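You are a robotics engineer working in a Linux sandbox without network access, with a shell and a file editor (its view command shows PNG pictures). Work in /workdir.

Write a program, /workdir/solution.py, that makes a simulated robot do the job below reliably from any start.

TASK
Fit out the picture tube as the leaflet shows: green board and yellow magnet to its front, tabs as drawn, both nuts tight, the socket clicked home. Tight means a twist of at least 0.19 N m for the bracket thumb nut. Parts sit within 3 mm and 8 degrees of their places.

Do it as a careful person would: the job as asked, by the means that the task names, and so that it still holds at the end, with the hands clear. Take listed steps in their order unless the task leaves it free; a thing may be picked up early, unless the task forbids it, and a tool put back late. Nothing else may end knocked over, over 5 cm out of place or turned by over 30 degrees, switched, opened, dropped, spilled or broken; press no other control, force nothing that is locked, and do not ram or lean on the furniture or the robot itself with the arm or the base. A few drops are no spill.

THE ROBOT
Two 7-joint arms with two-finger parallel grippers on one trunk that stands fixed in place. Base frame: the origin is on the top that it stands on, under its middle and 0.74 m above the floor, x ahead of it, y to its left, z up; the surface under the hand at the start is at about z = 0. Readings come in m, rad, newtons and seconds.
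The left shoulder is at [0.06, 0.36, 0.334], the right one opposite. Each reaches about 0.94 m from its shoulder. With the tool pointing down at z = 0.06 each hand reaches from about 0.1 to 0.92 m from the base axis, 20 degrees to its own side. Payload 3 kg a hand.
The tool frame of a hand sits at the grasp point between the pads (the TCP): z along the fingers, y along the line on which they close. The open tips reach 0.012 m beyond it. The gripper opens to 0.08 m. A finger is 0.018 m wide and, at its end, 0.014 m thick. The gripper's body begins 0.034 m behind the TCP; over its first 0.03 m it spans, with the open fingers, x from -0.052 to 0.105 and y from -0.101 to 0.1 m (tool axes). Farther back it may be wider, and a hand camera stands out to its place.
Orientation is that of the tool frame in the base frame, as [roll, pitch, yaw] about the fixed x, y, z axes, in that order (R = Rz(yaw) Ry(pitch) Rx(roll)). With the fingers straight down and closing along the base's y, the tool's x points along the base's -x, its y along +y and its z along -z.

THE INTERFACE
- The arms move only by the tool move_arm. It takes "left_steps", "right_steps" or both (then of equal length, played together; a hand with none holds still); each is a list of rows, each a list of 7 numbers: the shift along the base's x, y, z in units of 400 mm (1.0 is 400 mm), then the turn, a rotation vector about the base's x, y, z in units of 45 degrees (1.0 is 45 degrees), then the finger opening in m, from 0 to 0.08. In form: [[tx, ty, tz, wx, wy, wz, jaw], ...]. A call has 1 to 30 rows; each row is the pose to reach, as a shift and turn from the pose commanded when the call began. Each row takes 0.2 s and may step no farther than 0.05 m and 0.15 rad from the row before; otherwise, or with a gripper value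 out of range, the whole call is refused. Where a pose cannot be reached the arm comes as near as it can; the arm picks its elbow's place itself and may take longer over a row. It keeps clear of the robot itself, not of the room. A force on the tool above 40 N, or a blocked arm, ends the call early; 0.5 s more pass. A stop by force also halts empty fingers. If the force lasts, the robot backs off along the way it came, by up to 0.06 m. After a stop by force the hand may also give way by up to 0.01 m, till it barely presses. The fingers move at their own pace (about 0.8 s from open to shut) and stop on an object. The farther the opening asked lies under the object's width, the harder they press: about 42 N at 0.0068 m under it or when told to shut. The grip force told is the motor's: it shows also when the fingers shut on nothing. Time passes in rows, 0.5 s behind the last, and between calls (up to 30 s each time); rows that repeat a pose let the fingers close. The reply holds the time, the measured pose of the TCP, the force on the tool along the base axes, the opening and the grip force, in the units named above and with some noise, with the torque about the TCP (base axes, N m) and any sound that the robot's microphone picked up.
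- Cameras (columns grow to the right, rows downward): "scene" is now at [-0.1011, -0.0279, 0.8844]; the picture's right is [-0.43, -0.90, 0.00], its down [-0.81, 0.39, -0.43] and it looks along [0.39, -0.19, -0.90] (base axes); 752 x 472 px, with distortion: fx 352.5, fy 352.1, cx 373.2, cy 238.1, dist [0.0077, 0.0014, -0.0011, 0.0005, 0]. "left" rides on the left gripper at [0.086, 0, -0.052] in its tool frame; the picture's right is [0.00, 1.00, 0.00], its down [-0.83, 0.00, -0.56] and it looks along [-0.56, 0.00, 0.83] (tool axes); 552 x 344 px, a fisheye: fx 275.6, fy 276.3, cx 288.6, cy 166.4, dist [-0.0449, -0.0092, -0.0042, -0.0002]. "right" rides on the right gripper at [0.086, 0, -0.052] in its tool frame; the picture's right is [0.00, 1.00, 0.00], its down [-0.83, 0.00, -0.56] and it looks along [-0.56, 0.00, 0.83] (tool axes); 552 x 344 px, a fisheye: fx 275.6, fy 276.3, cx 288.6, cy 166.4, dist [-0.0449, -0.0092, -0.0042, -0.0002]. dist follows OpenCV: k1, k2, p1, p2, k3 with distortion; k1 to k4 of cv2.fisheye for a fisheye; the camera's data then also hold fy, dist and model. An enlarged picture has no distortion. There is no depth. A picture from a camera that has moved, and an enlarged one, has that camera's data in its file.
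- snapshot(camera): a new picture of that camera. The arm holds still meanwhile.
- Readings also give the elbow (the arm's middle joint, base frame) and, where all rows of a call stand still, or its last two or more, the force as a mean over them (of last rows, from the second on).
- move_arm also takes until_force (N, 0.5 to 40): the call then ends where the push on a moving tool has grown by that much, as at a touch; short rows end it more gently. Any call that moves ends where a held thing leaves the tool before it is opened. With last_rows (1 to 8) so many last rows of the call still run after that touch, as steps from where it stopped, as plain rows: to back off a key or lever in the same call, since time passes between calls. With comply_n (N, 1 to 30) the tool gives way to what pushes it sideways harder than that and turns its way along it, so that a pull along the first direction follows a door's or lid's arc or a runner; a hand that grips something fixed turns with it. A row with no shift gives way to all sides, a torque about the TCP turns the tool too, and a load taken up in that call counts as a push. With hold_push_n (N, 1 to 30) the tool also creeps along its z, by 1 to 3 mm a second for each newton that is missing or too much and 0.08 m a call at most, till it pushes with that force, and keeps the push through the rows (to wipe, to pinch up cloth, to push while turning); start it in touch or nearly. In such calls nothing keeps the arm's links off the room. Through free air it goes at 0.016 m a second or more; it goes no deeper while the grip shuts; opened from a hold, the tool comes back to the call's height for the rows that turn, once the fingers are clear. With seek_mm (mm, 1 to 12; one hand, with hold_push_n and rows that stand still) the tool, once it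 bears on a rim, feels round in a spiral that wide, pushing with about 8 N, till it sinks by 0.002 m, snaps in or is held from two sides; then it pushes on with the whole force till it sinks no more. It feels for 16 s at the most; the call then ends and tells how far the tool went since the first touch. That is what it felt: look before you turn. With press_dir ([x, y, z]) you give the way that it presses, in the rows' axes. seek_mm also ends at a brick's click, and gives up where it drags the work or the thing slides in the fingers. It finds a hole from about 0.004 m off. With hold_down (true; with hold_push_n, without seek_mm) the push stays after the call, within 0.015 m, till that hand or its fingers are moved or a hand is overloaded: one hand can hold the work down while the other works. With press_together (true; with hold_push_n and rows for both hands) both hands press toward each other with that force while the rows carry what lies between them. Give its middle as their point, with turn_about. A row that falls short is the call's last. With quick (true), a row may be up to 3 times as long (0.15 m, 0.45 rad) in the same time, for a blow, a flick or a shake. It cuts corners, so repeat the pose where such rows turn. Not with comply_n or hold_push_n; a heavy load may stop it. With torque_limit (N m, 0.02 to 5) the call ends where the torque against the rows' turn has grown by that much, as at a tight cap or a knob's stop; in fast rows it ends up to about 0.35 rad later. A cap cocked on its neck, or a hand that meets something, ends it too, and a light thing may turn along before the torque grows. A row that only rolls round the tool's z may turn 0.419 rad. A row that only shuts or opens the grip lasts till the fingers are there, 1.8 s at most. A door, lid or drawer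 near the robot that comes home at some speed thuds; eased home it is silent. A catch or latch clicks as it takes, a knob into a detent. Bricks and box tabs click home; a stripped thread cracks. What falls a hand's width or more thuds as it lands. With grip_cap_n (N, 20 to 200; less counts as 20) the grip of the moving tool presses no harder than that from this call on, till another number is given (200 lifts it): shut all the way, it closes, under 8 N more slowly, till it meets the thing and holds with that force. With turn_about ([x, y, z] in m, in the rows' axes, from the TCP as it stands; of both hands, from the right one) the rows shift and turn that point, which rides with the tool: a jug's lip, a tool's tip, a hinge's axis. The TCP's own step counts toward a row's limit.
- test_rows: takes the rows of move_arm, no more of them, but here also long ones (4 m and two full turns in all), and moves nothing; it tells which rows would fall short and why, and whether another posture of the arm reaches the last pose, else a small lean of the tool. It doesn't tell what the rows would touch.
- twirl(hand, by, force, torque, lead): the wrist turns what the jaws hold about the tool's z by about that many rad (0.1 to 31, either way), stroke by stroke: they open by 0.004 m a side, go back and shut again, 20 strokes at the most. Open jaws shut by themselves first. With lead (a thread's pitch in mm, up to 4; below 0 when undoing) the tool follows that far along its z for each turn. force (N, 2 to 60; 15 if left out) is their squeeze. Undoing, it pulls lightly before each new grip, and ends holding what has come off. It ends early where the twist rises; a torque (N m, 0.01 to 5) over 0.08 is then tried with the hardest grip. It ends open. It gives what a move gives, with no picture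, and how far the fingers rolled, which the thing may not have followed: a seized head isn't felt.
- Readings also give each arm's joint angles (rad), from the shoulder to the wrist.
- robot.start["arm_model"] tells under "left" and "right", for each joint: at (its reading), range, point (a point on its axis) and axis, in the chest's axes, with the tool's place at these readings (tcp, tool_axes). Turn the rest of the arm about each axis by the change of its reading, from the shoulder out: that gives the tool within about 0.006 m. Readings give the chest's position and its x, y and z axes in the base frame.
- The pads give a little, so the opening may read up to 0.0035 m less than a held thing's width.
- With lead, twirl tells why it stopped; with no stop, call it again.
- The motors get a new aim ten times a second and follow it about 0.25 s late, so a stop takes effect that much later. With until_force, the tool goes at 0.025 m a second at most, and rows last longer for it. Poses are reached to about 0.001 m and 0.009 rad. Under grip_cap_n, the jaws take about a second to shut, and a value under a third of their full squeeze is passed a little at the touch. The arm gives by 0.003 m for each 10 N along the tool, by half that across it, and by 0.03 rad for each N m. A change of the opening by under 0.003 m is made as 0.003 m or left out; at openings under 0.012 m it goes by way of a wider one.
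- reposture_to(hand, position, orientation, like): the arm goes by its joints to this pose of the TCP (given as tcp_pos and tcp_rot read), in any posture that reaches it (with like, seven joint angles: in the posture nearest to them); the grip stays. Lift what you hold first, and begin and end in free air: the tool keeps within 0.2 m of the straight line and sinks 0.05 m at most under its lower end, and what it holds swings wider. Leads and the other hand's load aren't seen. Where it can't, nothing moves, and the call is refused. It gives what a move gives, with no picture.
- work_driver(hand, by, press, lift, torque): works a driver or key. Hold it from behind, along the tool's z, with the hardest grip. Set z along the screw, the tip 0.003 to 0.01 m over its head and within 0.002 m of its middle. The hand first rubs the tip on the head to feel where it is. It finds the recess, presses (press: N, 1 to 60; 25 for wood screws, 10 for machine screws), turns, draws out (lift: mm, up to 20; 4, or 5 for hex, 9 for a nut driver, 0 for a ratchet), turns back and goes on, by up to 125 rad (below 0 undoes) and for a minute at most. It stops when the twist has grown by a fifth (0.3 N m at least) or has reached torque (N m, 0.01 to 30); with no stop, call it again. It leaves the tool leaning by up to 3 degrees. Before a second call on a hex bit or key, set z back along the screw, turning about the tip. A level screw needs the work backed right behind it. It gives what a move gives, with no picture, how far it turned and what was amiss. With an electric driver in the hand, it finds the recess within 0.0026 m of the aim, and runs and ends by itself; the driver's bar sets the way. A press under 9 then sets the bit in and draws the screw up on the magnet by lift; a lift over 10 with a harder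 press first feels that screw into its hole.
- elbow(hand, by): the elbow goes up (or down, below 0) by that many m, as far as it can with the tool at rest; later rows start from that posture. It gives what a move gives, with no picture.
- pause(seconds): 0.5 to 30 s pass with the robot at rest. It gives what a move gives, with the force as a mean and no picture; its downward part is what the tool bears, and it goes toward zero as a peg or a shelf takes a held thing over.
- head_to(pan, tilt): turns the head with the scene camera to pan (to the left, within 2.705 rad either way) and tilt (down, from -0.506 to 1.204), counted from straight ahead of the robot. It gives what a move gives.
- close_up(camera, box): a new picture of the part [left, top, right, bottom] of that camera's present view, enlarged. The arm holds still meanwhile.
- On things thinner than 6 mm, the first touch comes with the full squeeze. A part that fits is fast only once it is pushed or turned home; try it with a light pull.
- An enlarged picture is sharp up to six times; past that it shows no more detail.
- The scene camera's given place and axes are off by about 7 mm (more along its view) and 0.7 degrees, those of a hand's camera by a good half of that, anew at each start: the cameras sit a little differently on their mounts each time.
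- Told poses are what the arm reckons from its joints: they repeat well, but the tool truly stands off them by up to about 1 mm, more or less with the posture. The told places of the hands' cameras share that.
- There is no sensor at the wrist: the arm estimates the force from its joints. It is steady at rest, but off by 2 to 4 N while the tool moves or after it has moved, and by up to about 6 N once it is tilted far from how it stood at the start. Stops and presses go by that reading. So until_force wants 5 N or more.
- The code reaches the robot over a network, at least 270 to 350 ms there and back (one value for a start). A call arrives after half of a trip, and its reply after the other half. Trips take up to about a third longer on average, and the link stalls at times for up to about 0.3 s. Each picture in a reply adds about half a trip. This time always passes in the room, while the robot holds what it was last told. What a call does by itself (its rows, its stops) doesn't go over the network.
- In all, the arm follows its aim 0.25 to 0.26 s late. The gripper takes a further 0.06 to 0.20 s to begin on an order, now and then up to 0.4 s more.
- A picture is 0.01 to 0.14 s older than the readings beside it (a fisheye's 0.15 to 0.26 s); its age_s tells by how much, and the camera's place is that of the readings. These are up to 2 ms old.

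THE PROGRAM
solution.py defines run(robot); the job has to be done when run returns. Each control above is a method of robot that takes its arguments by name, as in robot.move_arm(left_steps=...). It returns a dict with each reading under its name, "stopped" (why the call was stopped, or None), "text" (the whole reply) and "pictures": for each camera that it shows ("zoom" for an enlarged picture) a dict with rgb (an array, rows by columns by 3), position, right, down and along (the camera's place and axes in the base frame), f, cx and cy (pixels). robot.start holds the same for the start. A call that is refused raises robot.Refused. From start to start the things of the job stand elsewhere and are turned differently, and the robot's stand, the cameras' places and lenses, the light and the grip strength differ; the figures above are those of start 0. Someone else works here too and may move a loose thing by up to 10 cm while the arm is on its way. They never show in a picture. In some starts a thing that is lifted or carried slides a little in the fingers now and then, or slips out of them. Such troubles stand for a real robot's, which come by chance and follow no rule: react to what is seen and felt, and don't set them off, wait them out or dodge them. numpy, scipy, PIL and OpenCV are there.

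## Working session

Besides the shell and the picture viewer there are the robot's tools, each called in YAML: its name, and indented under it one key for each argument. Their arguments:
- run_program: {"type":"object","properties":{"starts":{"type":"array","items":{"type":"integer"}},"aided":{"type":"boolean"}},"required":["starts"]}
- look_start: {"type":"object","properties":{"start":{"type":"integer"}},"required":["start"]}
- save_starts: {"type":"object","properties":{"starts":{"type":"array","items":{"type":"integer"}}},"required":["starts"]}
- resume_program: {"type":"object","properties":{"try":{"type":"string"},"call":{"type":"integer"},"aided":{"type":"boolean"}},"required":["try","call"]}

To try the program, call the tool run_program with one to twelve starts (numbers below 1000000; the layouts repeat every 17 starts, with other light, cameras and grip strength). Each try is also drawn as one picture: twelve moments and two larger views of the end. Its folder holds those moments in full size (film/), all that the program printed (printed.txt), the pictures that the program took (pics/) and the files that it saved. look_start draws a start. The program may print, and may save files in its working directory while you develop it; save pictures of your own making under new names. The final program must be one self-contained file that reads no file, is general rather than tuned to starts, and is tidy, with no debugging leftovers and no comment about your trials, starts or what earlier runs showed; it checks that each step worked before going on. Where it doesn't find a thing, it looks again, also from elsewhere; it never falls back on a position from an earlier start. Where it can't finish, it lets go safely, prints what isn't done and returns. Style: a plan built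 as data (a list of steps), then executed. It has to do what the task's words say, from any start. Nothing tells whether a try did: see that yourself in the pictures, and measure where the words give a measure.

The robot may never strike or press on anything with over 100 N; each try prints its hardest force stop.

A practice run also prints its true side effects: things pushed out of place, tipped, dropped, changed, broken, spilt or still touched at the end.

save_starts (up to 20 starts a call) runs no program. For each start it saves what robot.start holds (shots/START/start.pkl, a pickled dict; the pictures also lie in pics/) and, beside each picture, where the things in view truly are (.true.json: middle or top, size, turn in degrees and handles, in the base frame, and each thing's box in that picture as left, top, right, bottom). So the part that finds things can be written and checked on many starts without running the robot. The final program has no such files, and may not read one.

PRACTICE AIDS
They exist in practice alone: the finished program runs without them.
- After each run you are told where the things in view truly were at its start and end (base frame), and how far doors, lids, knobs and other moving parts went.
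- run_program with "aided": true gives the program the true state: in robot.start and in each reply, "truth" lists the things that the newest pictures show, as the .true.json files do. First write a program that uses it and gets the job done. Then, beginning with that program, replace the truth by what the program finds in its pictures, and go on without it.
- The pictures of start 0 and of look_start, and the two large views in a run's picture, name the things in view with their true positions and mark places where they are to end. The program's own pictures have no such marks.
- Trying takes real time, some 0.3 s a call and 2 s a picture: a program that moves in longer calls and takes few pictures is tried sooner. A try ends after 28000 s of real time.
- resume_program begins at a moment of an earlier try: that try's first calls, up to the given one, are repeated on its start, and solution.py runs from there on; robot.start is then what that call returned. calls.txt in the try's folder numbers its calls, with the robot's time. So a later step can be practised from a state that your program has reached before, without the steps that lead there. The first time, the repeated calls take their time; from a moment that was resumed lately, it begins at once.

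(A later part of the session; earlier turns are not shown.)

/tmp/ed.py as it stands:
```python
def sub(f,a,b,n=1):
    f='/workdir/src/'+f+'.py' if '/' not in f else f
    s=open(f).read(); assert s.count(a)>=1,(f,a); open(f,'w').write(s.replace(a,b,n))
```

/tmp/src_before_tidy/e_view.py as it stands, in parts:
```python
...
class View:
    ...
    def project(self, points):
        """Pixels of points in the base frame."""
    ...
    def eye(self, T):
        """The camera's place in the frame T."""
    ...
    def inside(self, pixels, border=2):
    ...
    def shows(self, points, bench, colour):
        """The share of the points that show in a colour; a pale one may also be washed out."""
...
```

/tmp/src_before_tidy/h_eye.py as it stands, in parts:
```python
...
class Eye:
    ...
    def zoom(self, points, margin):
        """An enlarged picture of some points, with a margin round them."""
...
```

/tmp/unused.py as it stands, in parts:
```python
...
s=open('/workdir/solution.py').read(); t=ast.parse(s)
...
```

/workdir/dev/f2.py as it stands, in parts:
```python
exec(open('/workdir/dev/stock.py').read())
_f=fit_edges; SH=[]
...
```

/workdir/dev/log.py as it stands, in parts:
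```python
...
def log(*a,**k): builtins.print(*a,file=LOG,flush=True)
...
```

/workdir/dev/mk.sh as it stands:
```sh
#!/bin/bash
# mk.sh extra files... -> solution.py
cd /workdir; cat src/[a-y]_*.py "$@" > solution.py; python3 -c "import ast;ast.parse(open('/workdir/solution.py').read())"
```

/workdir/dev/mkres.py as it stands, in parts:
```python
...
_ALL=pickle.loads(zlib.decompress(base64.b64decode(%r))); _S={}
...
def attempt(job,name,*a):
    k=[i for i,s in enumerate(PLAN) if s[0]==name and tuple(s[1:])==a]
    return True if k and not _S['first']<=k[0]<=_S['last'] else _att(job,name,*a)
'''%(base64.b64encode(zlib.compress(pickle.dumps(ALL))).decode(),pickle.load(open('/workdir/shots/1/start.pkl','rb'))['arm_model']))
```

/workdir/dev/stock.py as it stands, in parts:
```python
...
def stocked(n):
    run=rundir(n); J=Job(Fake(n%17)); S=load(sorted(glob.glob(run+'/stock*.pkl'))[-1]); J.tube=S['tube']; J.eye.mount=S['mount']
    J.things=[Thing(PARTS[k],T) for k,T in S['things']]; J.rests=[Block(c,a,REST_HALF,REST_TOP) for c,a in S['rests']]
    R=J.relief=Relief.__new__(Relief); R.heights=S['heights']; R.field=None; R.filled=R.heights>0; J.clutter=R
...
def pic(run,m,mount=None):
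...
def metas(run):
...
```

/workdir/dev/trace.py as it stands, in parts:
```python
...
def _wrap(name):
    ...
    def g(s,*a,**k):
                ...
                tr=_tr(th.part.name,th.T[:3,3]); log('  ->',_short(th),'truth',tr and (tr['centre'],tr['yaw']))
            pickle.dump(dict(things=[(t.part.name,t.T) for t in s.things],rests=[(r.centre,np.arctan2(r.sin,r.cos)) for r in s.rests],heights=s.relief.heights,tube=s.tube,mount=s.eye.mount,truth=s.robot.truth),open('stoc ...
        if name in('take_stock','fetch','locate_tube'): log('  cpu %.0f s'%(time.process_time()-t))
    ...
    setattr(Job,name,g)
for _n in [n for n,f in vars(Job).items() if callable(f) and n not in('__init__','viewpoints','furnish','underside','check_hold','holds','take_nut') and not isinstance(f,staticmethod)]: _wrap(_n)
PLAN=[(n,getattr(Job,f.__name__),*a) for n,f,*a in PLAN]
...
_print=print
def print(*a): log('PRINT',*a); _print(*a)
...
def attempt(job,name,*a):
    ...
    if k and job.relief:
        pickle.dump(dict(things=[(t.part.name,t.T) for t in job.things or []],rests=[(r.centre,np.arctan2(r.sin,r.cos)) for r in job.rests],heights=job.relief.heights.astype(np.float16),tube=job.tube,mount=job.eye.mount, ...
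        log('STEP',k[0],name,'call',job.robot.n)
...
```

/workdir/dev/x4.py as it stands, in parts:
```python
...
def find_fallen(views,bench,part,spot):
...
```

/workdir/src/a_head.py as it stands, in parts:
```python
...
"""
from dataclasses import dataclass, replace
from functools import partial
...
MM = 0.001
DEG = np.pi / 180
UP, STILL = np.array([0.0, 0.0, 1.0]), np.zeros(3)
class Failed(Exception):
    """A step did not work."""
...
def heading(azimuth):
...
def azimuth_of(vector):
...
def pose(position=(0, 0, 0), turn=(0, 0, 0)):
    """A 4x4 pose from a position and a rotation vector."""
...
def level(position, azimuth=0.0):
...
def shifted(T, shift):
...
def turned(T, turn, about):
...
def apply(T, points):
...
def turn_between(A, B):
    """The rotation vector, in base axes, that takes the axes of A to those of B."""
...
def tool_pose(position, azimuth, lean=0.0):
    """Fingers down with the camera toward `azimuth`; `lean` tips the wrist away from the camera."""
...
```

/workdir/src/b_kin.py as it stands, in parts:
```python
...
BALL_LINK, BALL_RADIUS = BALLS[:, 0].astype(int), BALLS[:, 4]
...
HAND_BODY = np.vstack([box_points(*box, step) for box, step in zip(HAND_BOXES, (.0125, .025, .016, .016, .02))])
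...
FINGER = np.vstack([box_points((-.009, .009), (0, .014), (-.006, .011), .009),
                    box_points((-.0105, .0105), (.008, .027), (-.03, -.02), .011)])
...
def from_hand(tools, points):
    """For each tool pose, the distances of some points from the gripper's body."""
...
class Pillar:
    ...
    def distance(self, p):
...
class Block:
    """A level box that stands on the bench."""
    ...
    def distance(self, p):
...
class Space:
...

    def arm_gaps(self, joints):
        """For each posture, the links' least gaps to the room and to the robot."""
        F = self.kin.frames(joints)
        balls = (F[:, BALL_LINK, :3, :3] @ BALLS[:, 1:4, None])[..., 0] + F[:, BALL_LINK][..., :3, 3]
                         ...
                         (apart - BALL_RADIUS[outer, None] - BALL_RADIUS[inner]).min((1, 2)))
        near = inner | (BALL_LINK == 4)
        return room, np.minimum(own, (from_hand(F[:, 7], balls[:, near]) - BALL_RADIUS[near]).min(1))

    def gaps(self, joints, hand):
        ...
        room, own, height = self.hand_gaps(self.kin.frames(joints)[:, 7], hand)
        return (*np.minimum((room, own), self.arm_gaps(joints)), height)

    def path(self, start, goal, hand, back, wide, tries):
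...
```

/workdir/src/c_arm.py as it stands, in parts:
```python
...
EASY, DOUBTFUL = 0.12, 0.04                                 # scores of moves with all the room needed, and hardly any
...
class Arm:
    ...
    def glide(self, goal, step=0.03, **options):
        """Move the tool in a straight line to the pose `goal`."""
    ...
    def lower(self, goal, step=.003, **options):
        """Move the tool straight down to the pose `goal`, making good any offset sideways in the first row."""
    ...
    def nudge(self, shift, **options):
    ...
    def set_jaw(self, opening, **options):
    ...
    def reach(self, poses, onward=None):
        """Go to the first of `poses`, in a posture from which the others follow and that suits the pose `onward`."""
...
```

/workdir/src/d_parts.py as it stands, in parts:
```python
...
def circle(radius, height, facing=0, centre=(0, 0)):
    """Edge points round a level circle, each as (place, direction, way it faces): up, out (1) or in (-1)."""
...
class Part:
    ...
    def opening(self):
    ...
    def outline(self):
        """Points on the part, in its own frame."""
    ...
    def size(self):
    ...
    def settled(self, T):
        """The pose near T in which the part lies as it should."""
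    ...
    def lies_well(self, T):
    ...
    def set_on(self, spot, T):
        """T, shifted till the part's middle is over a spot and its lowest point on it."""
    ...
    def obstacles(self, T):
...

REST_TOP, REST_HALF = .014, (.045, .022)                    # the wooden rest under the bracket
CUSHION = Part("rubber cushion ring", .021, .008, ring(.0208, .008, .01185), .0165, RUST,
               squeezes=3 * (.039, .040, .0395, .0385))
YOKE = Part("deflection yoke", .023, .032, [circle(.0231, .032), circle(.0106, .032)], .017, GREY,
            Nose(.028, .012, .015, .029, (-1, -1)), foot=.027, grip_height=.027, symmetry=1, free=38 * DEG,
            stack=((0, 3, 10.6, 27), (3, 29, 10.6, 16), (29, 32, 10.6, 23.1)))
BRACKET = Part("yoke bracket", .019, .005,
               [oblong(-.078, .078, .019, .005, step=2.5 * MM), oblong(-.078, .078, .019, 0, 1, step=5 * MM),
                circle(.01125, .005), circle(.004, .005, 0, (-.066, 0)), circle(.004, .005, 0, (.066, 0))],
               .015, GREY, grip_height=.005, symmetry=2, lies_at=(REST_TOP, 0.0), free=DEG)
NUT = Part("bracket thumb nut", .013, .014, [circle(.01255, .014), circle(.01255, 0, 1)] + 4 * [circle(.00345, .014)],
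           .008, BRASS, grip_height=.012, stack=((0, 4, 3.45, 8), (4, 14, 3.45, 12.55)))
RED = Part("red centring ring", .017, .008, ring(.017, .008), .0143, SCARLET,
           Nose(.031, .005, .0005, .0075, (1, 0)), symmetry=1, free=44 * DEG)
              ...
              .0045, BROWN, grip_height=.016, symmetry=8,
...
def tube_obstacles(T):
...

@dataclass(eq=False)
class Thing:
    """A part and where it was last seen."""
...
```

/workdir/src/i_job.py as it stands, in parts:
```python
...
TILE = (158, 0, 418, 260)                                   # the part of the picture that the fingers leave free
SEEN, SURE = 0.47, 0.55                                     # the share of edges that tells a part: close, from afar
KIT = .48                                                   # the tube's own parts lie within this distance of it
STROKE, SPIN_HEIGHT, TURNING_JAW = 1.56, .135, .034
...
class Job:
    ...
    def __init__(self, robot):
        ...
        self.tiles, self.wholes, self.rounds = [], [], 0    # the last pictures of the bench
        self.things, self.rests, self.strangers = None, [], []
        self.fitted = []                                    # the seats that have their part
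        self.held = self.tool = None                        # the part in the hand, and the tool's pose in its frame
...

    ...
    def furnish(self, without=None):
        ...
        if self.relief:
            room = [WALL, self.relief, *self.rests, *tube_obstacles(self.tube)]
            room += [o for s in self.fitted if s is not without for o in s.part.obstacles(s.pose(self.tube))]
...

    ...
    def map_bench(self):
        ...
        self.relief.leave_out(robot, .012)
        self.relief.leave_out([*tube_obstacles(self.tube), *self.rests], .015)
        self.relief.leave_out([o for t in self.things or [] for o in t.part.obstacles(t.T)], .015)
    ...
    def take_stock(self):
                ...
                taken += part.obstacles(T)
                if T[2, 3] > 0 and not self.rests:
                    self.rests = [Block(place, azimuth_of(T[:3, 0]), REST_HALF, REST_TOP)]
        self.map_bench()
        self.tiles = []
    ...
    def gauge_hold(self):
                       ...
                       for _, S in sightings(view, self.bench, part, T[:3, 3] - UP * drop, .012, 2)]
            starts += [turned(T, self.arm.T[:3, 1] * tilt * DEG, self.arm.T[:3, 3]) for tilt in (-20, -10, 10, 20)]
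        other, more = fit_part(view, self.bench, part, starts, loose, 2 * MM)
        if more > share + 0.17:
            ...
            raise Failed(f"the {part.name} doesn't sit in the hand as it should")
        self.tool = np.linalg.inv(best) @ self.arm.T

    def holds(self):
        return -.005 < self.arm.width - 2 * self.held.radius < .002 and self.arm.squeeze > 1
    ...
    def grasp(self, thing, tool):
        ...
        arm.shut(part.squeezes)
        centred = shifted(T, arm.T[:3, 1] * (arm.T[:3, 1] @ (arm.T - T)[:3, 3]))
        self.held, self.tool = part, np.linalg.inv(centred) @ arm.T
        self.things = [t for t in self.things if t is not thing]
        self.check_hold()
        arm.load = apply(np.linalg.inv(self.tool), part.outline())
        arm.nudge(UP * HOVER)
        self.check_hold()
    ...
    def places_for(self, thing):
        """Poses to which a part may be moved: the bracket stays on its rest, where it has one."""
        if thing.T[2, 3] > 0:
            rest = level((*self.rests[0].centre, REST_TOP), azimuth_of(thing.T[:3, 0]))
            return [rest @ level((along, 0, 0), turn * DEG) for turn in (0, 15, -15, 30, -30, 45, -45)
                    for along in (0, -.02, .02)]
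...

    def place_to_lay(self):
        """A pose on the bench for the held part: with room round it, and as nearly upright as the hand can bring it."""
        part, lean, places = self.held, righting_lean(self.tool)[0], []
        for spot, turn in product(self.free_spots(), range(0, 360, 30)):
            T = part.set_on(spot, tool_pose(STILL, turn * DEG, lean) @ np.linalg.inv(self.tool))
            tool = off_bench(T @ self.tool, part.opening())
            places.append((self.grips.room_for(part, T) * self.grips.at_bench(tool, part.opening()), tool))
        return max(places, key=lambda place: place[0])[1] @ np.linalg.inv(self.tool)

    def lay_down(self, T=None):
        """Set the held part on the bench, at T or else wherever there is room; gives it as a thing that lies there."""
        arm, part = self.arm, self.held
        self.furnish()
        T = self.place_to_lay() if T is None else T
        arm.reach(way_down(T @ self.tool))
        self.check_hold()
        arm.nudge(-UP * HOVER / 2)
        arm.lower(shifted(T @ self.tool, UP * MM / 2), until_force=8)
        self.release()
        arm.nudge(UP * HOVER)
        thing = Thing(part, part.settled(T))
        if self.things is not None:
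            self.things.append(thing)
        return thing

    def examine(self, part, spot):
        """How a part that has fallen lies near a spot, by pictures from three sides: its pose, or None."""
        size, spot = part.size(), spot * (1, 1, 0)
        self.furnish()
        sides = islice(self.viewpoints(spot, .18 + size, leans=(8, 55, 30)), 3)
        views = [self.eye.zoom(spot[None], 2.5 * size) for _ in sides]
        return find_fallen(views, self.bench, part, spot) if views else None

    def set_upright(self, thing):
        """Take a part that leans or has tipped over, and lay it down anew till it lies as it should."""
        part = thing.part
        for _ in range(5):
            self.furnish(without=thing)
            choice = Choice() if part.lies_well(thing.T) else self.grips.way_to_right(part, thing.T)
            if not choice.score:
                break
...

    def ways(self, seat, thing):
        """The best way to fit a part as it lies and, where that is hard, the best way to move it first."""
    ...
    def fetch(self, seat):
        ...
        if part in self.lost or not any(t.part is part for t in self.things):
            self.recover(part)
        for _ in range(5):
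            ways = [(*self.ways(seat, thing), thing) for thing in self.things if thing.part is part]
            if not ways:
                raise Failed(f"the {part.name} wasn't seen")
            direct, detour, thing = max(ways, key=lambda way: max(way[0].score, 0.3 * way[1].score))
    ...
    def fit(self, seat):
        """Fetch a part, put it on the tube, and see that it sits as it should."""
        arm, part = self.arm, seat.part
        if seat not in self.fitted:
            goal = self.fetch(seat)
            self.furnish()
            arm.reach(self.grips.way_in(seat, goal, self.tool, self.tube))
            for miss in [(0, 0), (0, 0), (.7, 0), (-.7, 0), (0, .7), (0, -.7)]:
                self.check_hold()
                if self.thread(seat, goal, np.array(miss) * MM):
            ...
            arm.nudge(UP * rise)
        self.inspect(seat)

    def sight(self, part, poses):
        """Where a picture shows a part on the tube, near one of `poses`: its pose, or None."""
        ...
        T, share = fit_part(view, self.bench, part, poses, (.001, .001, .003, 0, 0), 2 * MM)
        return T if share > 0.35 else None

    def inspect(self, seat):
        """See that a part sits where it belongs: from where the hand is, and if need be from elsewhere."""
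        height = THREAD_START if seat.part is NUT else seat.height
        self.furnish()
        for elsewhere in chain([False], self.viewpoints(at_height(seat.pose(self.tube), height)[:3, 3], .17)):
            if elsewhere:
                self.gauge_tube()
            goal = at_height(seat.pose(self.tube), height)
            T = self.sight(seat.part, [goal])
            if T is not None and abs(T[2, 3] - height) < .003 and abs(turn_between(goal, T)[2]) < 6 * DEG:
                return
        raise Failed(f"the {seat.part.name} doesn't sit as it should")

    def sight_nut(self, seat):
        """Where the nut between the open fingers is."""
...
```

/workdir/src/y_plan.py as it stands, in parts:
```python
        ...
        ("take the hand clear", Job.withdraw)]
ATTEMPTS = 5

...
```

View /workdir/pics/a.png

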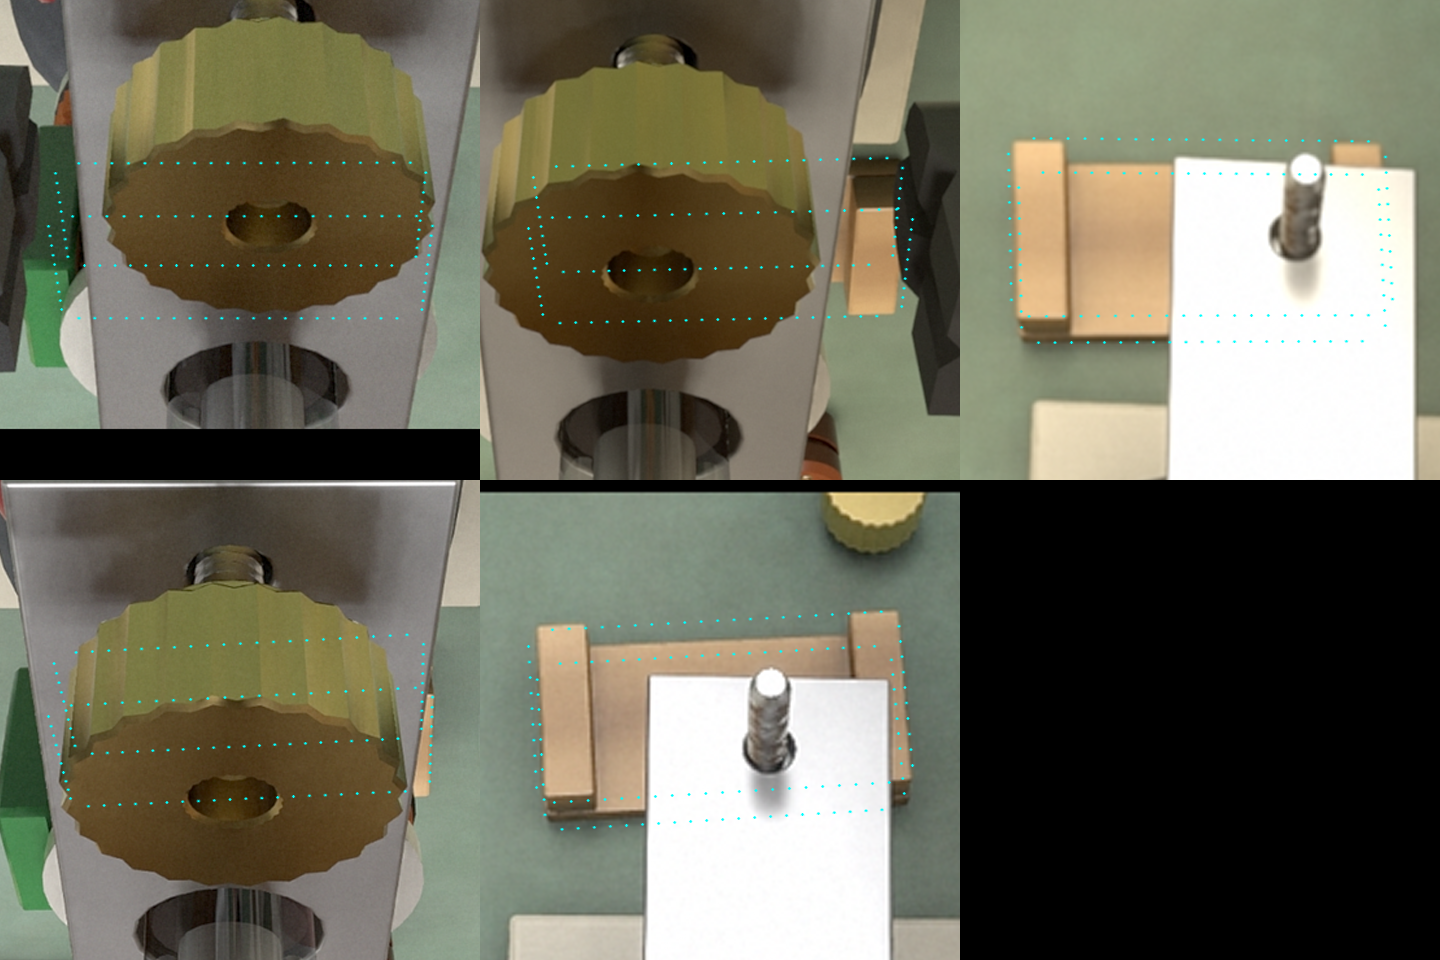

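```bash
cd /workdir; cp -r src /tmp/src_075; cat > /tmp/t3.py <<'EOF'
exec(open('/tmp/ed.py').read())
# load against the arm's own links
sub('b_kin','''    def arm_gaps(self, joints):
        """For each posture, the links' least gaps to the room and to the robot."""
''','''    def arm_gaps(self, joints, load=()):
        """For each posture, the links' least gaps to the room and to the robot with the load in its hand."""
''')
sub('b_kin','''        near = inner | (BALL_LINK == 4)
        return room, np.minimum(own, (from_hand(F[:, 7], balls[:, near]) - BALL_RADIUS[near]).min(1))
''','''        if len(load):
            points = load @ F[:, 7, :3, :3].transpose(0, 2, 1) + F[:, 7, None, :3, 3]
            apart = np.linalg.norm(points[:, :, None] - balls[:, None, inner], axis=-1)
            own = np.minimum(own, (apart - BALL_RADIUS[inner]).min((1, 2)))
        near = inner | (BALL_LINK == 4)
        return room, np.minimum(own, (from_hand(F[:, 7], balls[:, near]) - BALL_RADIUS[near]).min(1))
''')
sub('b_kin','''        return (*np.minimum((room, own), self.arm_gaps(joints)), height)
''','''        load = hand[len(HAND_BODY) + 2 * len(FINGER):]
        return (*np.minimum((room, own), self.arm_gaps(joints, load)), height)
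''')
# the rest
sub('d_parts','''REST_TOP, REST_HALF = .014, (.045, .022)                    # the wooden rest under the bracket
''','''REST_TOP = .014                                             # the wooden rest under the bracket
''')
sub('d_parts','''@dataclass(eq=False)
class Thing:''','''def rest_obstacles(T):
    """The bracket's rest, if its pose is known: a plate with a rib at each end."""
    if T is None:
        return []
    turn = azimuth_of(T[:3, 0])
    ribs = [Block(T[:3, 3] + T[:3, 0] * along, turn, (.006, .022), REST_TOP) for along in (-.039, .039)]
    return [Block(T[:3, 3], turn, (.045, .022), .005), *ribs]


@dataclass(eq=False)
class Thing:''')
sub('i_job','''        self.things, self.rests, self.strangers = None, [], []
''','''        self.things, self.strangers = None, []              # the loose parts, and things that only look like them
        self.rest = None                                    # the pose of the bracket on its rest
''')
sub('i_job','''self.relief, *self.rests, *tube''','''self.relief, *rest_obstacles(self.rest), *tube''')
sub('i_job','''[*tube_obstacles(self.tube), *self.rests]''','''tube_obstacles(self.tube) + rest_obstacles(self.rest)''')
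sub('i_job','''                if T[2, 3] > 0 and not self.rests:
                    self.rests = [Block(place, azimuth_of(T[:3, 0]), REST_HALF, REST_TOP)]
''','''                if T[2, 3] > 0 and self.rest is None:
                    self.rest = T
''')
sub('i_job','''        if thing.T[2, 3] > 0:
            rest = level((*self.rests[0].centre, REST_TOP), azimuth_of(thing.T[:3, 0]))
''','''        if thing.T[2, 3] > 0 and self.rest is not None:
            rest = turned_like(BRACKET, self.rest, thing.T)
''')
# the hold
sub('i_job','''            starts += [turned(T, self.arm.T[:3, 1] * tilt * DEG, self.arm.T[:3, 3]) for tilt in (-20, -10, 10, 20)]
''','''            pivot, most = apply(T, np.array([self.tool[0, 3], 0, part.height / 2])), 50 if part is BRACKET else 20
            starts += [turned(T, self.arm.T[:3, 1] * tilt * DEG, pivot) for tilt in range(-most, most + 1, 10)]
''')
sub('i_job','''        self.tool = np.linalg.inv(best) @ self.arm.T

''','''        self.note_hold(part, best)

    def note_hold(self, part, T):
        """Note that the hand holds a part, which now has the pose T."""
        self.held, self.tool = part, np.linalg.inv(T) @ self.arm.T
        self.arm.load = apply(np.linalg.inv(self.tool), part.outline())

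''')
sub('i_job','''        centred = shifted(T, arm.T[:3, 1] * (arm.T[:3, 1] @ (arm.T - T)[:3, 3]))
        self.held, self.tool = part, np.linalg.inv(centred) @ arm.T
        self.things = [t for t in self.things if t is not thing]
        self.check_hold()
        arm.load = apply(np.linalg.inv(self.tool), part.outline())
''','''        self.note_hold(part, shifted(T, arm.T[:3, 1] * (arm.T[:3, 1] @ (arm.T - T)[:3, 3])))
        self.things = [t for t in self.things if t is not thing]
        self.check_hold()
''')
a=open('/workdir/src/i_job.py').read()
i,j=a.index('    def place_to_lay(self):'),a.index('    def ways(self, seat, thing):')
a=a[:i]+'''    def place_to_lay(self):
        """A pose for the held part, on its rest or on free bench, and as nearly upright as the hand can bring it."""
        part, lean, places = self.held, righting_lean(self.tool)[0], []
        spots = [level(spot, turn * DEG) for spot, turn in product(self.free_spots(), range(0, 360, 30))]
        if part is BRACKET and self.rest is not None:
            spots += [T @ level(STILL, turn * DEG) for T in alike(part, self.rest) for turn in (0, 10, -10, 20, -20)]
        for spot in spots:
            T = part.set_on(spot[:3, 3], tool_pose(STILL, azimuth_of(spot[:3, 0]), lean) @ np.linalg.inv(self.tool))
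            tool = off_bench(T @ self.tool, part.opening())
            ease = self.grips.room_for(part, T) * self.grips.at_bench(tool, part.opening())
            places.append((min(ease, DOUBTFUL) * 20 if spot[2, 3] else ease, tool))
        return max(places, key=lambda place: place[0])[1] @ np.linalg.inv(self.tool)

    def lay_down(self, T=None):
        """Set the held part down, at T or else wherever there is room; gives it as a thing that lies there."""
        arm, part = self.arm, self.held
        self.furnish()
        T = self.place_to_lay() if T is None else T
        tool = T @ self.tool
        arm.reach([shifted(tool, UP * max(HOVER, 1.5 * part.size())), *way_down(tool)])    # a long part may hang down
        self.check_hold()
        arm.glide(shifted(tool, UP * HOVER / 2), until_force=15)
        arm.lower(shifted(tool, UP * MM / 2), until_force=8)
        self.release()
        arm.nudge(UP * HOVER)
        thing = Thing(part, part.settled(T))
        if self.things is not None:
            self.things.append(thing)
        return thing

    def examine(self, part, spot):
        """How a part that has fallen lies near a spot, by pictures from three sides: its pose, or None."""
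        self.furnish()
        sides = islice(self.viewpoints(spot, .18 + part.size(), leans=(8, 55, 30)), 3)
        views = [self.eye.zoom(spot[None], 2.5 * part.size()) for _ in sides]
        return find_fallen(views, self.bench, part, spot) if views else None

    def lay_anew(self, thing):
        """Take a part however it lies and lay it down as well as it goes; gives it, or None if it can't be taken."""
        self.furnish(without=thing)
        choice = self.grips.way_to_right(thing.part, thing.T)
        if not choice.score:
            return None
        self.arm.set_jaw(thing.part.opening())
        self.arm.reach(way_down(choice.start))
        self.grasp(thing, choice.start)
        return self.lay_down()

    def set_upright(self, thing):
        """Lay a part that leans or has tipped over down anew, till it lies as it should."""
        part = thing.part
        for _ in range(5):
            laid = None if part.lies_well(thing.T) else self.lay_anew(thing)
            if laid is None:
                break
            thing, T = laid, self.examine(part, laid.T[:3, 3] * (1, 1, 0))
            thing.T = thing.T if T is None else T
        thing.T = part.settled(thing.T)
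        thing.T = part.settled(self.look_at(thing))

    def lost_over_tube(self, part):
        return part in self.lost and np.linalg.norm((self.lost[part] - self.tube[:3, 3])[:2]) < .12

    def recover(self, part):
        """Look closely at whatever may be a part that has fallen, and see that it lies as it should."""
        seen, near = [t for t in self.things if t.part is part], self.lost.get(part, self.tube[:3, 3])
        for thing in seen:
            T = self.examine(part, thing.T[:3, 3] * (1, 1, 0))
            if T is not None:
                thing.T = T
                self.set_upright(thing)
        if len(seen) < sum(seat.part is part for seat in SEATS if seat not in self.fitted):
            spots = sorted(self.relief.news(self.clutter), key=lambda spot: np.linalg.norm(spot - near))[:6]
            for spot in spots + [apply(self.tube, UP * (CAP_TOP - .01))] * int(self.lost_over_tube(part)):
                T = self.examine(part, spot)
                if T is not None:
                    self.things.append(Thing(part, T))
                    self.relief.leave_out(part.obstacles(T), .012)
                    self.set_upright(self.things[-1])
                    break
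        if any(t.part is part for t in self.things):
            self.lost.pop(part, None)

'''+a[j:]
open('/workdir/src/i_job.py','w').write(a)
sub('i_job','''            self.recover(part)
        for _ in range(5):
''','''            self.recover(part)
        for thing in [t for t in self.things if t.part is part is BRACKET and t.T[2, 3] == 0 and self.rest is not None]:
            self.lay_anew(thing)                            # on the bench, too little of its end gets between the pads
        for _ in range(5):
''')
sub('i_job','''        arm, part = self.arm, seat.part
        if seat not in self.fitted:
            goal = self.fetch(seat)
''','''        arm, part = self.arm, seat.part
        if self.lost_over_tube(part) and self.sits(seat, looks=3):
            self.lost.pop(part)
            return self.fitted.append(seat)
        if seat not in self.fitted:
            goal = self.fetch(seat)
''')
sub('i_job','''        self.inspect(seat)
''','''        if not self.sits(seat):
            raise Failed(f"the {part.name} doesn't sit as it should")
''')
sub('i_job','''    def inspect(self, seat):
        """See that a part sits where it belongs: from where the hand is, and if need be from elsewhere."""
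''','''    def sits(self, seat, looks=7):
        """Whether a part sits where it belongs, as seen from where the hand is and if need be from elsewhere."""
''')
sub('i_job','''        for elsewhere in chain([False], self.viewpoints(at_height(seat.pose(self.tube), height)[:3, 3], .17)):
''','''        others = self.viewpoints(at_height(seat.pose(self.tube), height)[:3, 3], .17)
        for elsewhere in islice(chain([False], others), looks):
''')
sub('i_job','''                return
        raise Failed(f"the {seat.part.name} doesn't sit as it should")
''','''                return True
        return False
''')
sub('y_plan','ATTEMPTS = 5','ATTEMPTS = 8')
# dev helpers
sub('/workdir/dev/trace.py',"rests=[(r.centre,np.arctan2(r.sin,r.cos)) for r in s.rests]","rests=[(r[:2,3],azimuth_of(r[:3,0])) for r in [s.rest] if r is not None]")
sub('/workdir/dev/trace.py',"rests=[(r.centre,np.arctan2(r.sin,r.cos)) for r in job.rests]","rests=[(r[:2,3],azimuth_of(r[:3,0])) for r in [job.rest] if r is not None]")
sub('/workdir/dev/trace.py',"'holds','take_nut')","'holds','take_nut','note_hold','lost_over_tube')")
sub('/workdir/dev/stock.py',"J.rests=[Block(c,a,REST_HALF,REST_TOP) for c,a in S['rests']]","J.rest=([level((*c,REST_TOP),a) for c,a in S['rests']]+[None])[0]",9)
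EOF
python3 /tmp/t3.py; dev/mk.sh; awk 'length>120{print FILENAME":"FNR": "length}' src/*.py; python3 /tmp/unused.py; grep -n "rests\|REST_HALF" dev/*.py | grep -v "trace.py\|stock.py" | cut -c1-160; cat dev/mkres.py; cat dev/x4.py
```

```text
unused def __str__
dev/mkres.py:18:    J.things=[Thing(_P[k],T) for k,T in S['things']]; J.rests=[Block(c,a,REST_HALF,REST_TOP) for c,a in S['rests']]
dev/res.py:10:    J.things=[Thing(_P[k],T) for k,T in S['things']]; J.rests=[Block(c,a,REST_HALF,REST_TOP) for c,a in S['rests']]
dev/w2.py:4:    pickle.dump(dict(things=[(t.part.name,t.T) for t in J.things],rests=[(r.centre,np.arctan2(r.sin,r.cos)) for r in J.rests],heights=J.relief.heigh
dev/x3.py:9:    pickle.dump(dict(things=[(t.part.name,t.T) for t in job.things],rests=[(r.centre,np.arctan2(r.sin,r.cos)) for r in job.rests],heights=job.relief
# mkres.py RUN:step[:last[:call]] ... -> dev/res.py (the state is chosen by the robot's time at the resumed call)
import sys,pickle,base64,zlib,os,glob,numpy as np
ALL={}
for arg in sys.argv[1:]:
    run,k,last,call=(arg.split(':')+['',''])[:4]; d='/workdir/runs/%s/'%run
    S=pickle.load(open(d+'state_%s.pkl'%k,'rb')); S.pop('truth',None); call=int(call or S['call'])
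    S['first'],S['last']=int(k),int(last or 99)
    t=[float(l.split()[1]) for l in open(d+'calls.txt') if l.split()[0]==str(call)][0]; ALL[t]=S; print(run,'call',call,'time',t)
open('/workdir/dev/res.py','w').write('''
import base64,zlib
_ALL=pickle.loads(zlib.decompress(base64.b64decode(%r))); _S={}
_P={p.name:p for p in (CUSHION,YOKE,BRACKET,NUT,RED,BLUE,MAGNET,TRAP,SOCKET)}
_new2=Job.__init__
def _res(J,robot):
    st=robot.start=dict(robot.start); st['arm_model']=_AM; st['pictures']={'right':robot.snapshot(camera='right')['pictures']['right']}; robot.n=0
    _S.update(_ALL[min(_ALL,key=lambda t:abs(t-st['time_s']))])
    _new2(J,robot); S=_S; J.tube=S['tube']; J.eye.mount=S['mount']; J.bench=S['bench']; J.fitted=SEATS[:S['fitted']]; J.arm.jaw=min(.08,J.arm.width); J.rounds=1
    J.things=[Thing(_P[k],T) for k,T in S['things']]; J.rests=[Block(c,a,REST_HALF,REST_TOP) for c,a in S['rests']]
    R=J.relief=Relief.__new__(Relief); R.heights=S['heights'].astype(float); R.field=None
    xs,ys,R.zs=(np.arange(a,b,R.STEP) for a,b in zip(R.LOW,R.HIGH)); R.floor=np.stack(np.meshgrid(xs,ys,[0],indexing='ij'),-1)[:,:,0]
    R.centre,R.radius,R.top=(R.LOW+R.HIGH)[:2]/2,1,R.CEILING+.02; R.filled=R.heights>0; J.clutter=R
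Job.__init__=_res
_AM=%r
_att=attempt
def attempt(job,name,*a):
    k=[i for i,s in enumerate(PLAN) if s[0]==name and tuple(s[1:])==a]
    return True if k and not _S['first']<=k[0]<=_S['last'] else _att(job,name,*a)
'''%(base64.b64encode(zlib.compress(pickle.dumps(ALL))).decode(),pickle.load(open('/workdir/shots/1/start.pkl','rb'))['arm_model']))

# ---------------------------------------------------------------- recovery test
def stock_again(job):
    job.things=None; job.tiles=[]; missing=job.take_stock(); log('MISSING',[p.name for p in missing]); log('NEWS',job.relief.news(job.clutter))
def rec(job,part):
    if job.things is None: job.take_stock()
    t=max([t for t in job.robot.truth.values() if t['name']==part.name],key=lambda t:t['tilt']); job.lost[part]=np.array(t['centre'])+(.03,.03,.1)
    job.recover(part)
    log('RESULT',[_short(t) for t in job.things if t.part is part],[(t['centre'],t['yaw'],t['tilt']) for t in job.robot.truth.values() if t['name']==part.name])
_ff=find_fallen
def find_fallen(views,bench,part,spot):
    T=_ff(views,bench,part,spot); tr=_tr(part.name,spot); log('  -> fallen',len(views),T is not None and _fmt(T),'truth',tr and (tr['centre'],tr['yaw'],tr['tilt'])); return T
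_r2=run
def run(robot):
    t=robot.start['time_s']; k=min(_ALL,key=lambda u:abs(u-t))
    PLAN[4:]=[('stock',stock_again)]+{332.3:[('s',rec,SOCKET),('b',rec,BRACKET)],450.7:[('n',rec,NUT)],327.6:[('b',rec,BRACKET),('fit',Job.fit,SEATS[2])]}[k]
    _r2(robot)
```

```bash
cd /workdir; cat > /tmp/t4.py <<'EOF'
exec(open('/tmp/ed.py').read())
sub('i_job','''            if elsewhere:
                self.gauge_tube()
''','''            if elsewhere:
                with suppress(Failed):                      # the part may hide the pins
                    self.gauge_tube()
''')
sub('a_head','from dataclasses','from contextlib import suppress\nfrom dataclasses')
sub('/workdir/dev/mkres.py',"J.rests=[Block(c,a,REST_HALF,REST_TOP) for c,a in S['rests']]","J.rest=([level((*c,REST_TOP),a) for c,a in S['rests']]+[None])[0]")
EOF
python3 /tmp/t4.py; dev/mk.sh; cat > /tmp/fp.py <<'EOF'
exec(open('/workdir/dev/stock.py').read())
import collections
R=collections.defaultdict(list); P=collections.defaultdict(list)
for run in sorted(glob.glob('/workdir/runs/064_*')):
    M=metas(run); tube=None
    for m in M:
        if m['who'] not in('sight','gauge_tube','calibrate'): continue
        k=m['fitted']; v=pic(run,m)
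        if m['who']=='calibrate':
            nxt=[x for x in M if x['n']>m['n'] and x['who']!='calibrate'][0]; v=pic(run,m,nxt['mount']); m=dict(m,tube=nxt['tube'])
        for kk,D in ((k,R),(k-1,P)):
            if not 0<=kk<10: continue
            seat=SEATS[kk]; h=THREAD_START if seat.part is NUT else seat.height; goal=at_height(seat.pose(m['tube']),h)
            if not v.inside(v.project(apply(goal,seat.part.outline()))).all(): continue
            if D is P and (m['who']!='sight' or seat.part is NUT and k==5 and m['width']<.04): continue
            T,s=fit_part(v,m['bench'],seat.part,[goal],(.001,.001,.003,0,0),2*MM)
            ok=abs(T[2,3]-h)<.003 and abs(turn_between(goal,T)[2])<6*DEG
            D[str(seat)].append((s*ok,v.shows(apply(T,circle(seat.part.face,seat.part.height)[:,0]),m['bench'],seat.part.colour)))
for s in SEATS:
    a=np.array(R[str(s)]); b=np.array(P[str(s)]); print(str(s)[:18].ljust(18),'empty n',len(a),'top',np.round(a[np.argsort(-a[:,0])[:4]],2).tolist(),'| there n',len(b),'low',np.round(np.sort(b[:,0])[:4],2),'col',np.round(np.sort(b[:,1])[:3],2))
EOF
OMP_NUM_THREADS=1 python3 /tmp/fp.py
```

```text
rubber cushion rin empty n 64 top [[0.26, 0.0], [0.25, 0.0], [0.24, 0.0], [0.24, 0.0]] | there n 12 low [0.52 0.53 0.53 0.54] col [0.67 0.68 0.68]
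deflection yoke    empty n 32 top [[0.0, 0.52], [0.0, 0.32], [0.0, 0.38], [0.0, 0.42]] | there n 12 low [0.7  0.71 0.74 0.75] col [0.93 0.93 0.96]Traceback (most recent call last):
  File "/tmp/fp.py", line 20, in <module>
    a=np.array(R[str(s)]); b=np.array(P[str(s)]); print(str(s)[:18].ljust(18),'empty n',len(a),'top',np.round(a[np.argsort(-a[:,0])[:4]],2).tolist(),'| there n',len(b),'low',np.round(np.sort(b[:,0])[:4],2),'col',np.round(np.sort(b[:,1])[:3],2))
                                                                                                                            ~^^^^^
IndexError: too many indices for array: array is 1-dimensional, but 2 were indexed
```

```bash
cd /workdir; sed -i 's/a=np.array(R\[str(s)\]); b=np.array(P\[str(s)\])/a=np.array(R[str(s)]).reshape(-1,2); b=np.array(P[str(s)]).reshape(-1,2)/; s/if not v.inside(v.project(apply(goal,seat.part.outline()))).all(): continue/if v.inside(v.project(apply(goal,seat.part.outline()))).mean()<.7: continue/' /tmp/fp.py; OMP_NUM_THREADS=1 python3 /tmp/fp.py
```

```text
rubber cushion rin empty n 64 top [[0.26, 0.0], [0.25, 0.0], [0.24, 0.0], [0.24, 0.0]] | there n 12 low [0.52 0.53 0.53 0.54] col [0.67 0.68 0.68]
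deflection yoke    empty n 36 top [[0.0, 0.52], [0.0, 0.32], [0.0, 0.38], [0.0, 0.42]] | there n 12 low [0.7  0.71 0.74 0.75] col [0.93 0.93 0.96]
yoke bracket       empty n 12 top [[0.32, 0.92], [0.25, 0.61], [0.19, 0.98], [0.17, 0.85]] | there n 12 low [0.6  0.6  0.61 0.62] col [0.92 0.95 0.95]
left bracket thumb empty n 20 top [[0.37, 1.0], [0.29, 1.0], [0.25, 0.85], [0.25, 1.0]] | there n 12 low [0.68 0.71 0.72 0.72] col [1. 1. 1.]
right bracket thum empty n 5 top [[0.22, 0.58], [0.22, 0.64], [0.19, 0.58], [0.18, 0.64]] | there n 25 low [0.26 0.52 0.54 0.55] col [0.12 0.18 0.27]
red centring ring  empty n 90 top [[0.0, 0.0], [0.0, 0.0], [0.0, 0.0], [0.0, 0.0]] | there n 12 low [0.55 0.56 0.57 0.58] col [0.64 0.66 0.66]
blue centring ring empty n 36 top [[0.0, 0.0], [0.0, 0.0], [0.0, 0.0], [0.0, 0.0]] | there n 12 low [0.55 0.58 0.6  0.62] col [0.66 0.66 0.68]
focus magnet       empty n 36 top [[0.31, 0.66], [0.28, 0.44], [0.27, 0.77], [0.27, 0.7]] | there n 12 low [0.61 0.63 0.65 0.66] col [0.97 1.   1.  ]
ion trap           empty n 36 top [[0.0, 0.98], [0.0, 1.0], [0.0, 1.0], [0.0, 1.0]] | there n 12 low [0.66 0.67 0.67 0.68] col [0.98 1.   1.  ]
neck socket        empty n 38 top [[0.46, 0.06], [0.44, 0.0], [0.43, 0.11], [0.42, 0.06]] | there n 12 low [0.78 0.81 0.81 0.82] col [1. 1. 1.]
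```

```bash
cd /workdir; cat > /tmp/t5.py <<'EOF'
exec(open('/tmp/ed.py').read())
sub('i_job','''    def sight(self, part, poses):''','''    def sight(self, part, poses, least=LIKELY):''')
sub('i_job','''        return T if share > 0.35 else None''','''        return T if share > least else None''')
sub('i_job','''    def sits(self, seat, looks=7):''','''    def sits(self, seat, looks=7, least=LIKELY):''')
sub('i_job','''T = self.sight(seat.part, [goal])''','''T = self.sight(seat.part, [goal], least)''')
sub('i_job','''        if self.lost_over_tube(part) and self.sits(seat, looks=3):
            self.lost.pop(part)
            return self.fitted.append(seat)
''','''        if part is not SOCKET and self.lost_over_tube(part) and self.sits(seat, looks=3, least=0.42):
            self.lost.pop(part)                             # it has slid down to its seat
            self.fitted.append(seat)
            return
''')
sub('i_job','''SEEN, SURE = 0.47, 0.55                                     # the share of edges that tells a part: close, from afar
''','''LIKELY, SEEN, SURE = 0.35, 0.47, 0.55                       # the share of edges that tells a part: fitted, close, afar
''')
EOF
python3 /tmp/t5.py; dev/mk.sh; awk 'length>120{print FILENAME":"FNR": "length}' src/*.py
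cat > dev/x5.py <<'EOF'

# ---------------------------------------------------------------- sabotage test
_SAB={}
_thread=Job.thread
def thread(J,seat,goal,miss):
    """let the part go off-centre on the top of the neck, once"""
    mode=_S.get('mode')
    if mode in('top','drop') and not _SAB:
        _SAB[1]=1; J.gauge_hold(); J.gauge_tube(); arm=J.arm
        goal=shifted(turned_like(J.held,seat.pose(J.tube),goal),heading(azimuth_of(arm.T[:3,0]))*(.0032 if mode=='top' else 0))
        arm.glide(at_height(goal,CARRY+.002)@J.tool); arm.lower(at_height(goal,.166)@J.tool,until_force=8)
        arm.set_jaw(J.held.opening()); J.check_hold()
    return _thread(J,seat,goal,miss)
Job.thread=thread
def bench_bracket(J):
    J.fetch(SEATS[2]); rest,J.rest=J.rest,None
    J.relief.heights[np.min([o.distance(J.relief.floor-UP) for o in rest_obstacles(rest)],0)<.01]=.015; J.relief.field=None
    J.lay_down(); J.rest=rest; J.relief.leave_out(rest_obstacles(rest),.015)
def sag(J):
    """the bracket's far end is pushed down against the hand's grip by lifting under a wrong belief"""
_r2=run
def run(robot):
    t=robot.start['time_s']; k=min(_ALL,key=lambda u:abs(u-t)); _ALL[k]['mode']=MODES[k]
    if MODES[k]=='bench': PLAN[5]=('bench',bench_bracket); _ALL[k]['first']=5
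    _r2(robot)
EOF
python3 dev/mkres.py 064_start1003:4:4 064_start1013:9+2 2>&1 | tail -3; grep -h STEP runs/064_start1013/log.txt runs/064_start1015/log.txt runs/064_start1017/log.txt | tr '\n' ';'
```

```text
    S=pickle.load(open(d+'state_%s.pkl'%k,'rb')); S.pop('truth',None); call=int(call or S['call'])
                  ~~~~^^^^^^^^^^^^^^^^^^^^^^^^^
FileNotFoundError: [Errno 2] No such file or directory: '/workdir/runs/064_start1013/state_9+2.pkl'
STEP 2 calibrate the hand's camera call 33;STEP 3 find the parts call 42;STEP 4 fit the rubber cushion ring call 42;STEP 5 fit the deflection yoke call 62;STEP 6 fit the yoke bracket call 102;STEP 7 fit the left bracket thumb nut call 121;STEP 8 fit the right bracket thumb nut call 142;STEP 9 tighten the left bracket thumb nut call 177;STEP 10 tighten the right bracket thumb nut call 261;STEP 11 fit the red centring ring call 344;STEP 12 fit the blue centring ring call 363;STEP 13 fit the focus magnet call 381;STEP 14 fit the ion trap call 399;STEP 15 fit the neck socket call 434;STEP 16 take the hand clear call 455;STEP 2 calibrate the hand's camera call 33;STEP 3 find the parts call 41;STEP 4 fit the rubber cushion ring call 41;STEP 5 fit the deflection yoke call 58;STEP 6 fit the yoke bracket call 84;STEP 7 fit the left bracket thumb nut call 106;STEP 8 fit the right bracket thumb nut call 127;STEP 9 tighten the left bracket thumb nut call 151;STEP 10 tighten the right bracket thumb nut call 235;STEP 11 fit the red centring ring call 316;STEP 12 fit the blue centring ring call 335;STEP 13 fit the focus magnet call 376;STEP 14 fit the ion trap call 395;STEP 15 fit the neck socket call 416;STEP 16 take the hand clear call 437;STEP 2 calibrate the hand's camera call 33;STEP 3 find the parts call 42;STEP 4 fit the rubber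 cushion ring call 42;STEP 5 fit the deflection yoke call 59;STEP 6 fit the yoke bracket call 84;STEP 7 fit the left bracket thumb nut call 104;STEP 8 fit the right bracket thumb nut call 123;STEP 9 tighten the left bracket thumb nut call 147;STEP 10 tighten the right bracket thumb nut call 227;STEP 11 fit the red centring ring call 304;STEP 12 fit the blue centring ring call 335;STEP 13 fit the focus magnet call 355;STEP 14 fit the ion trap call 374;STEP 15 fit the neck socket call 410;STEP 16 take the hand clear call 438;
```

```bash
cd /workdir; cat > dev/x5.py <<'EOF'

# ---------------------------------------------------------------- sabotage test
_SAB={}
_thread=Job.thread
def thread(J,seat,goal,miss):
    """let the part go on the top of the neck, once"""
    mode=_SAB.pop(seat.part,None) if seat.part is not BRACKET else None
    if mode:
        log('SABOTAGE',seat.part.name,mode); J.gauge_hold(); J.gauge_tube(); arm=J.arm
        goal=shifted(turned_like(J.held,seat.pose(J.tube),goal),heading(azimuth_of(arm.T[:3,0]))*(.003 if mode=='top' else 0))
        arm.glide(at_height(goal,CARRY+.002)@J.tool); arm.lower(at_height(goal,.166)@J.tool,until_force=8)
        arm.set_jaw(J.held.opening()); J.check_hold()
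    return _thread(J,seat,goal,miss)
Job.thread=thread
_fetch=Job.fetch
def fetch(J,seat):
    goal=_fetch(J,seat)
    mode=_SAB.pop(BRACKET,None) if seat.part is BRACKET else None
    if mode: log('SABOTAGE bracket',mode)
    if mode=='bench':
        rest,J.rest=J.rest,None
        J.relief.heights[np.min([o.distance(J.relief.floor-UP) for o in rest_obstacles(rest)],0)<.01]=.015; J.relief.field=None
        J.lay_down(); J.rest=rest; J.relief.leave_out(rest_obstacles(rest),.015)
        raise Failed('laid on the bench')
    if mode=='drop':
        J.arm.set_jaw(J.held.opening()); J.check_hold()
    if mode=='back':
        raise Failed('back to the rest')
    return goal
Job.fetch=fetch
_r2=run
def run(robot):
    R=np.random.default_rng(int(abs(sum(robot.start['pictures']['right']['rgb'].astype(int).ravel()[::97]))))
    _SAB.update({CUSHION:R.choice(['top','top','drop']),YOKE:R.choice(['','','drop']),BRACKET:R.choice(['bench','bench','drop','drop','back']),RED:R.choice(['','top','drop'])})
    _print({p.name:str(m) for p,m in _SAB.items()})
    del PLAN[12:16], PLAN[7:11]
    _r2(robot)
EOF
dev/mk.sh dev/log.py dev/trace.py dev/x5.py
```

```text
(no output)
```

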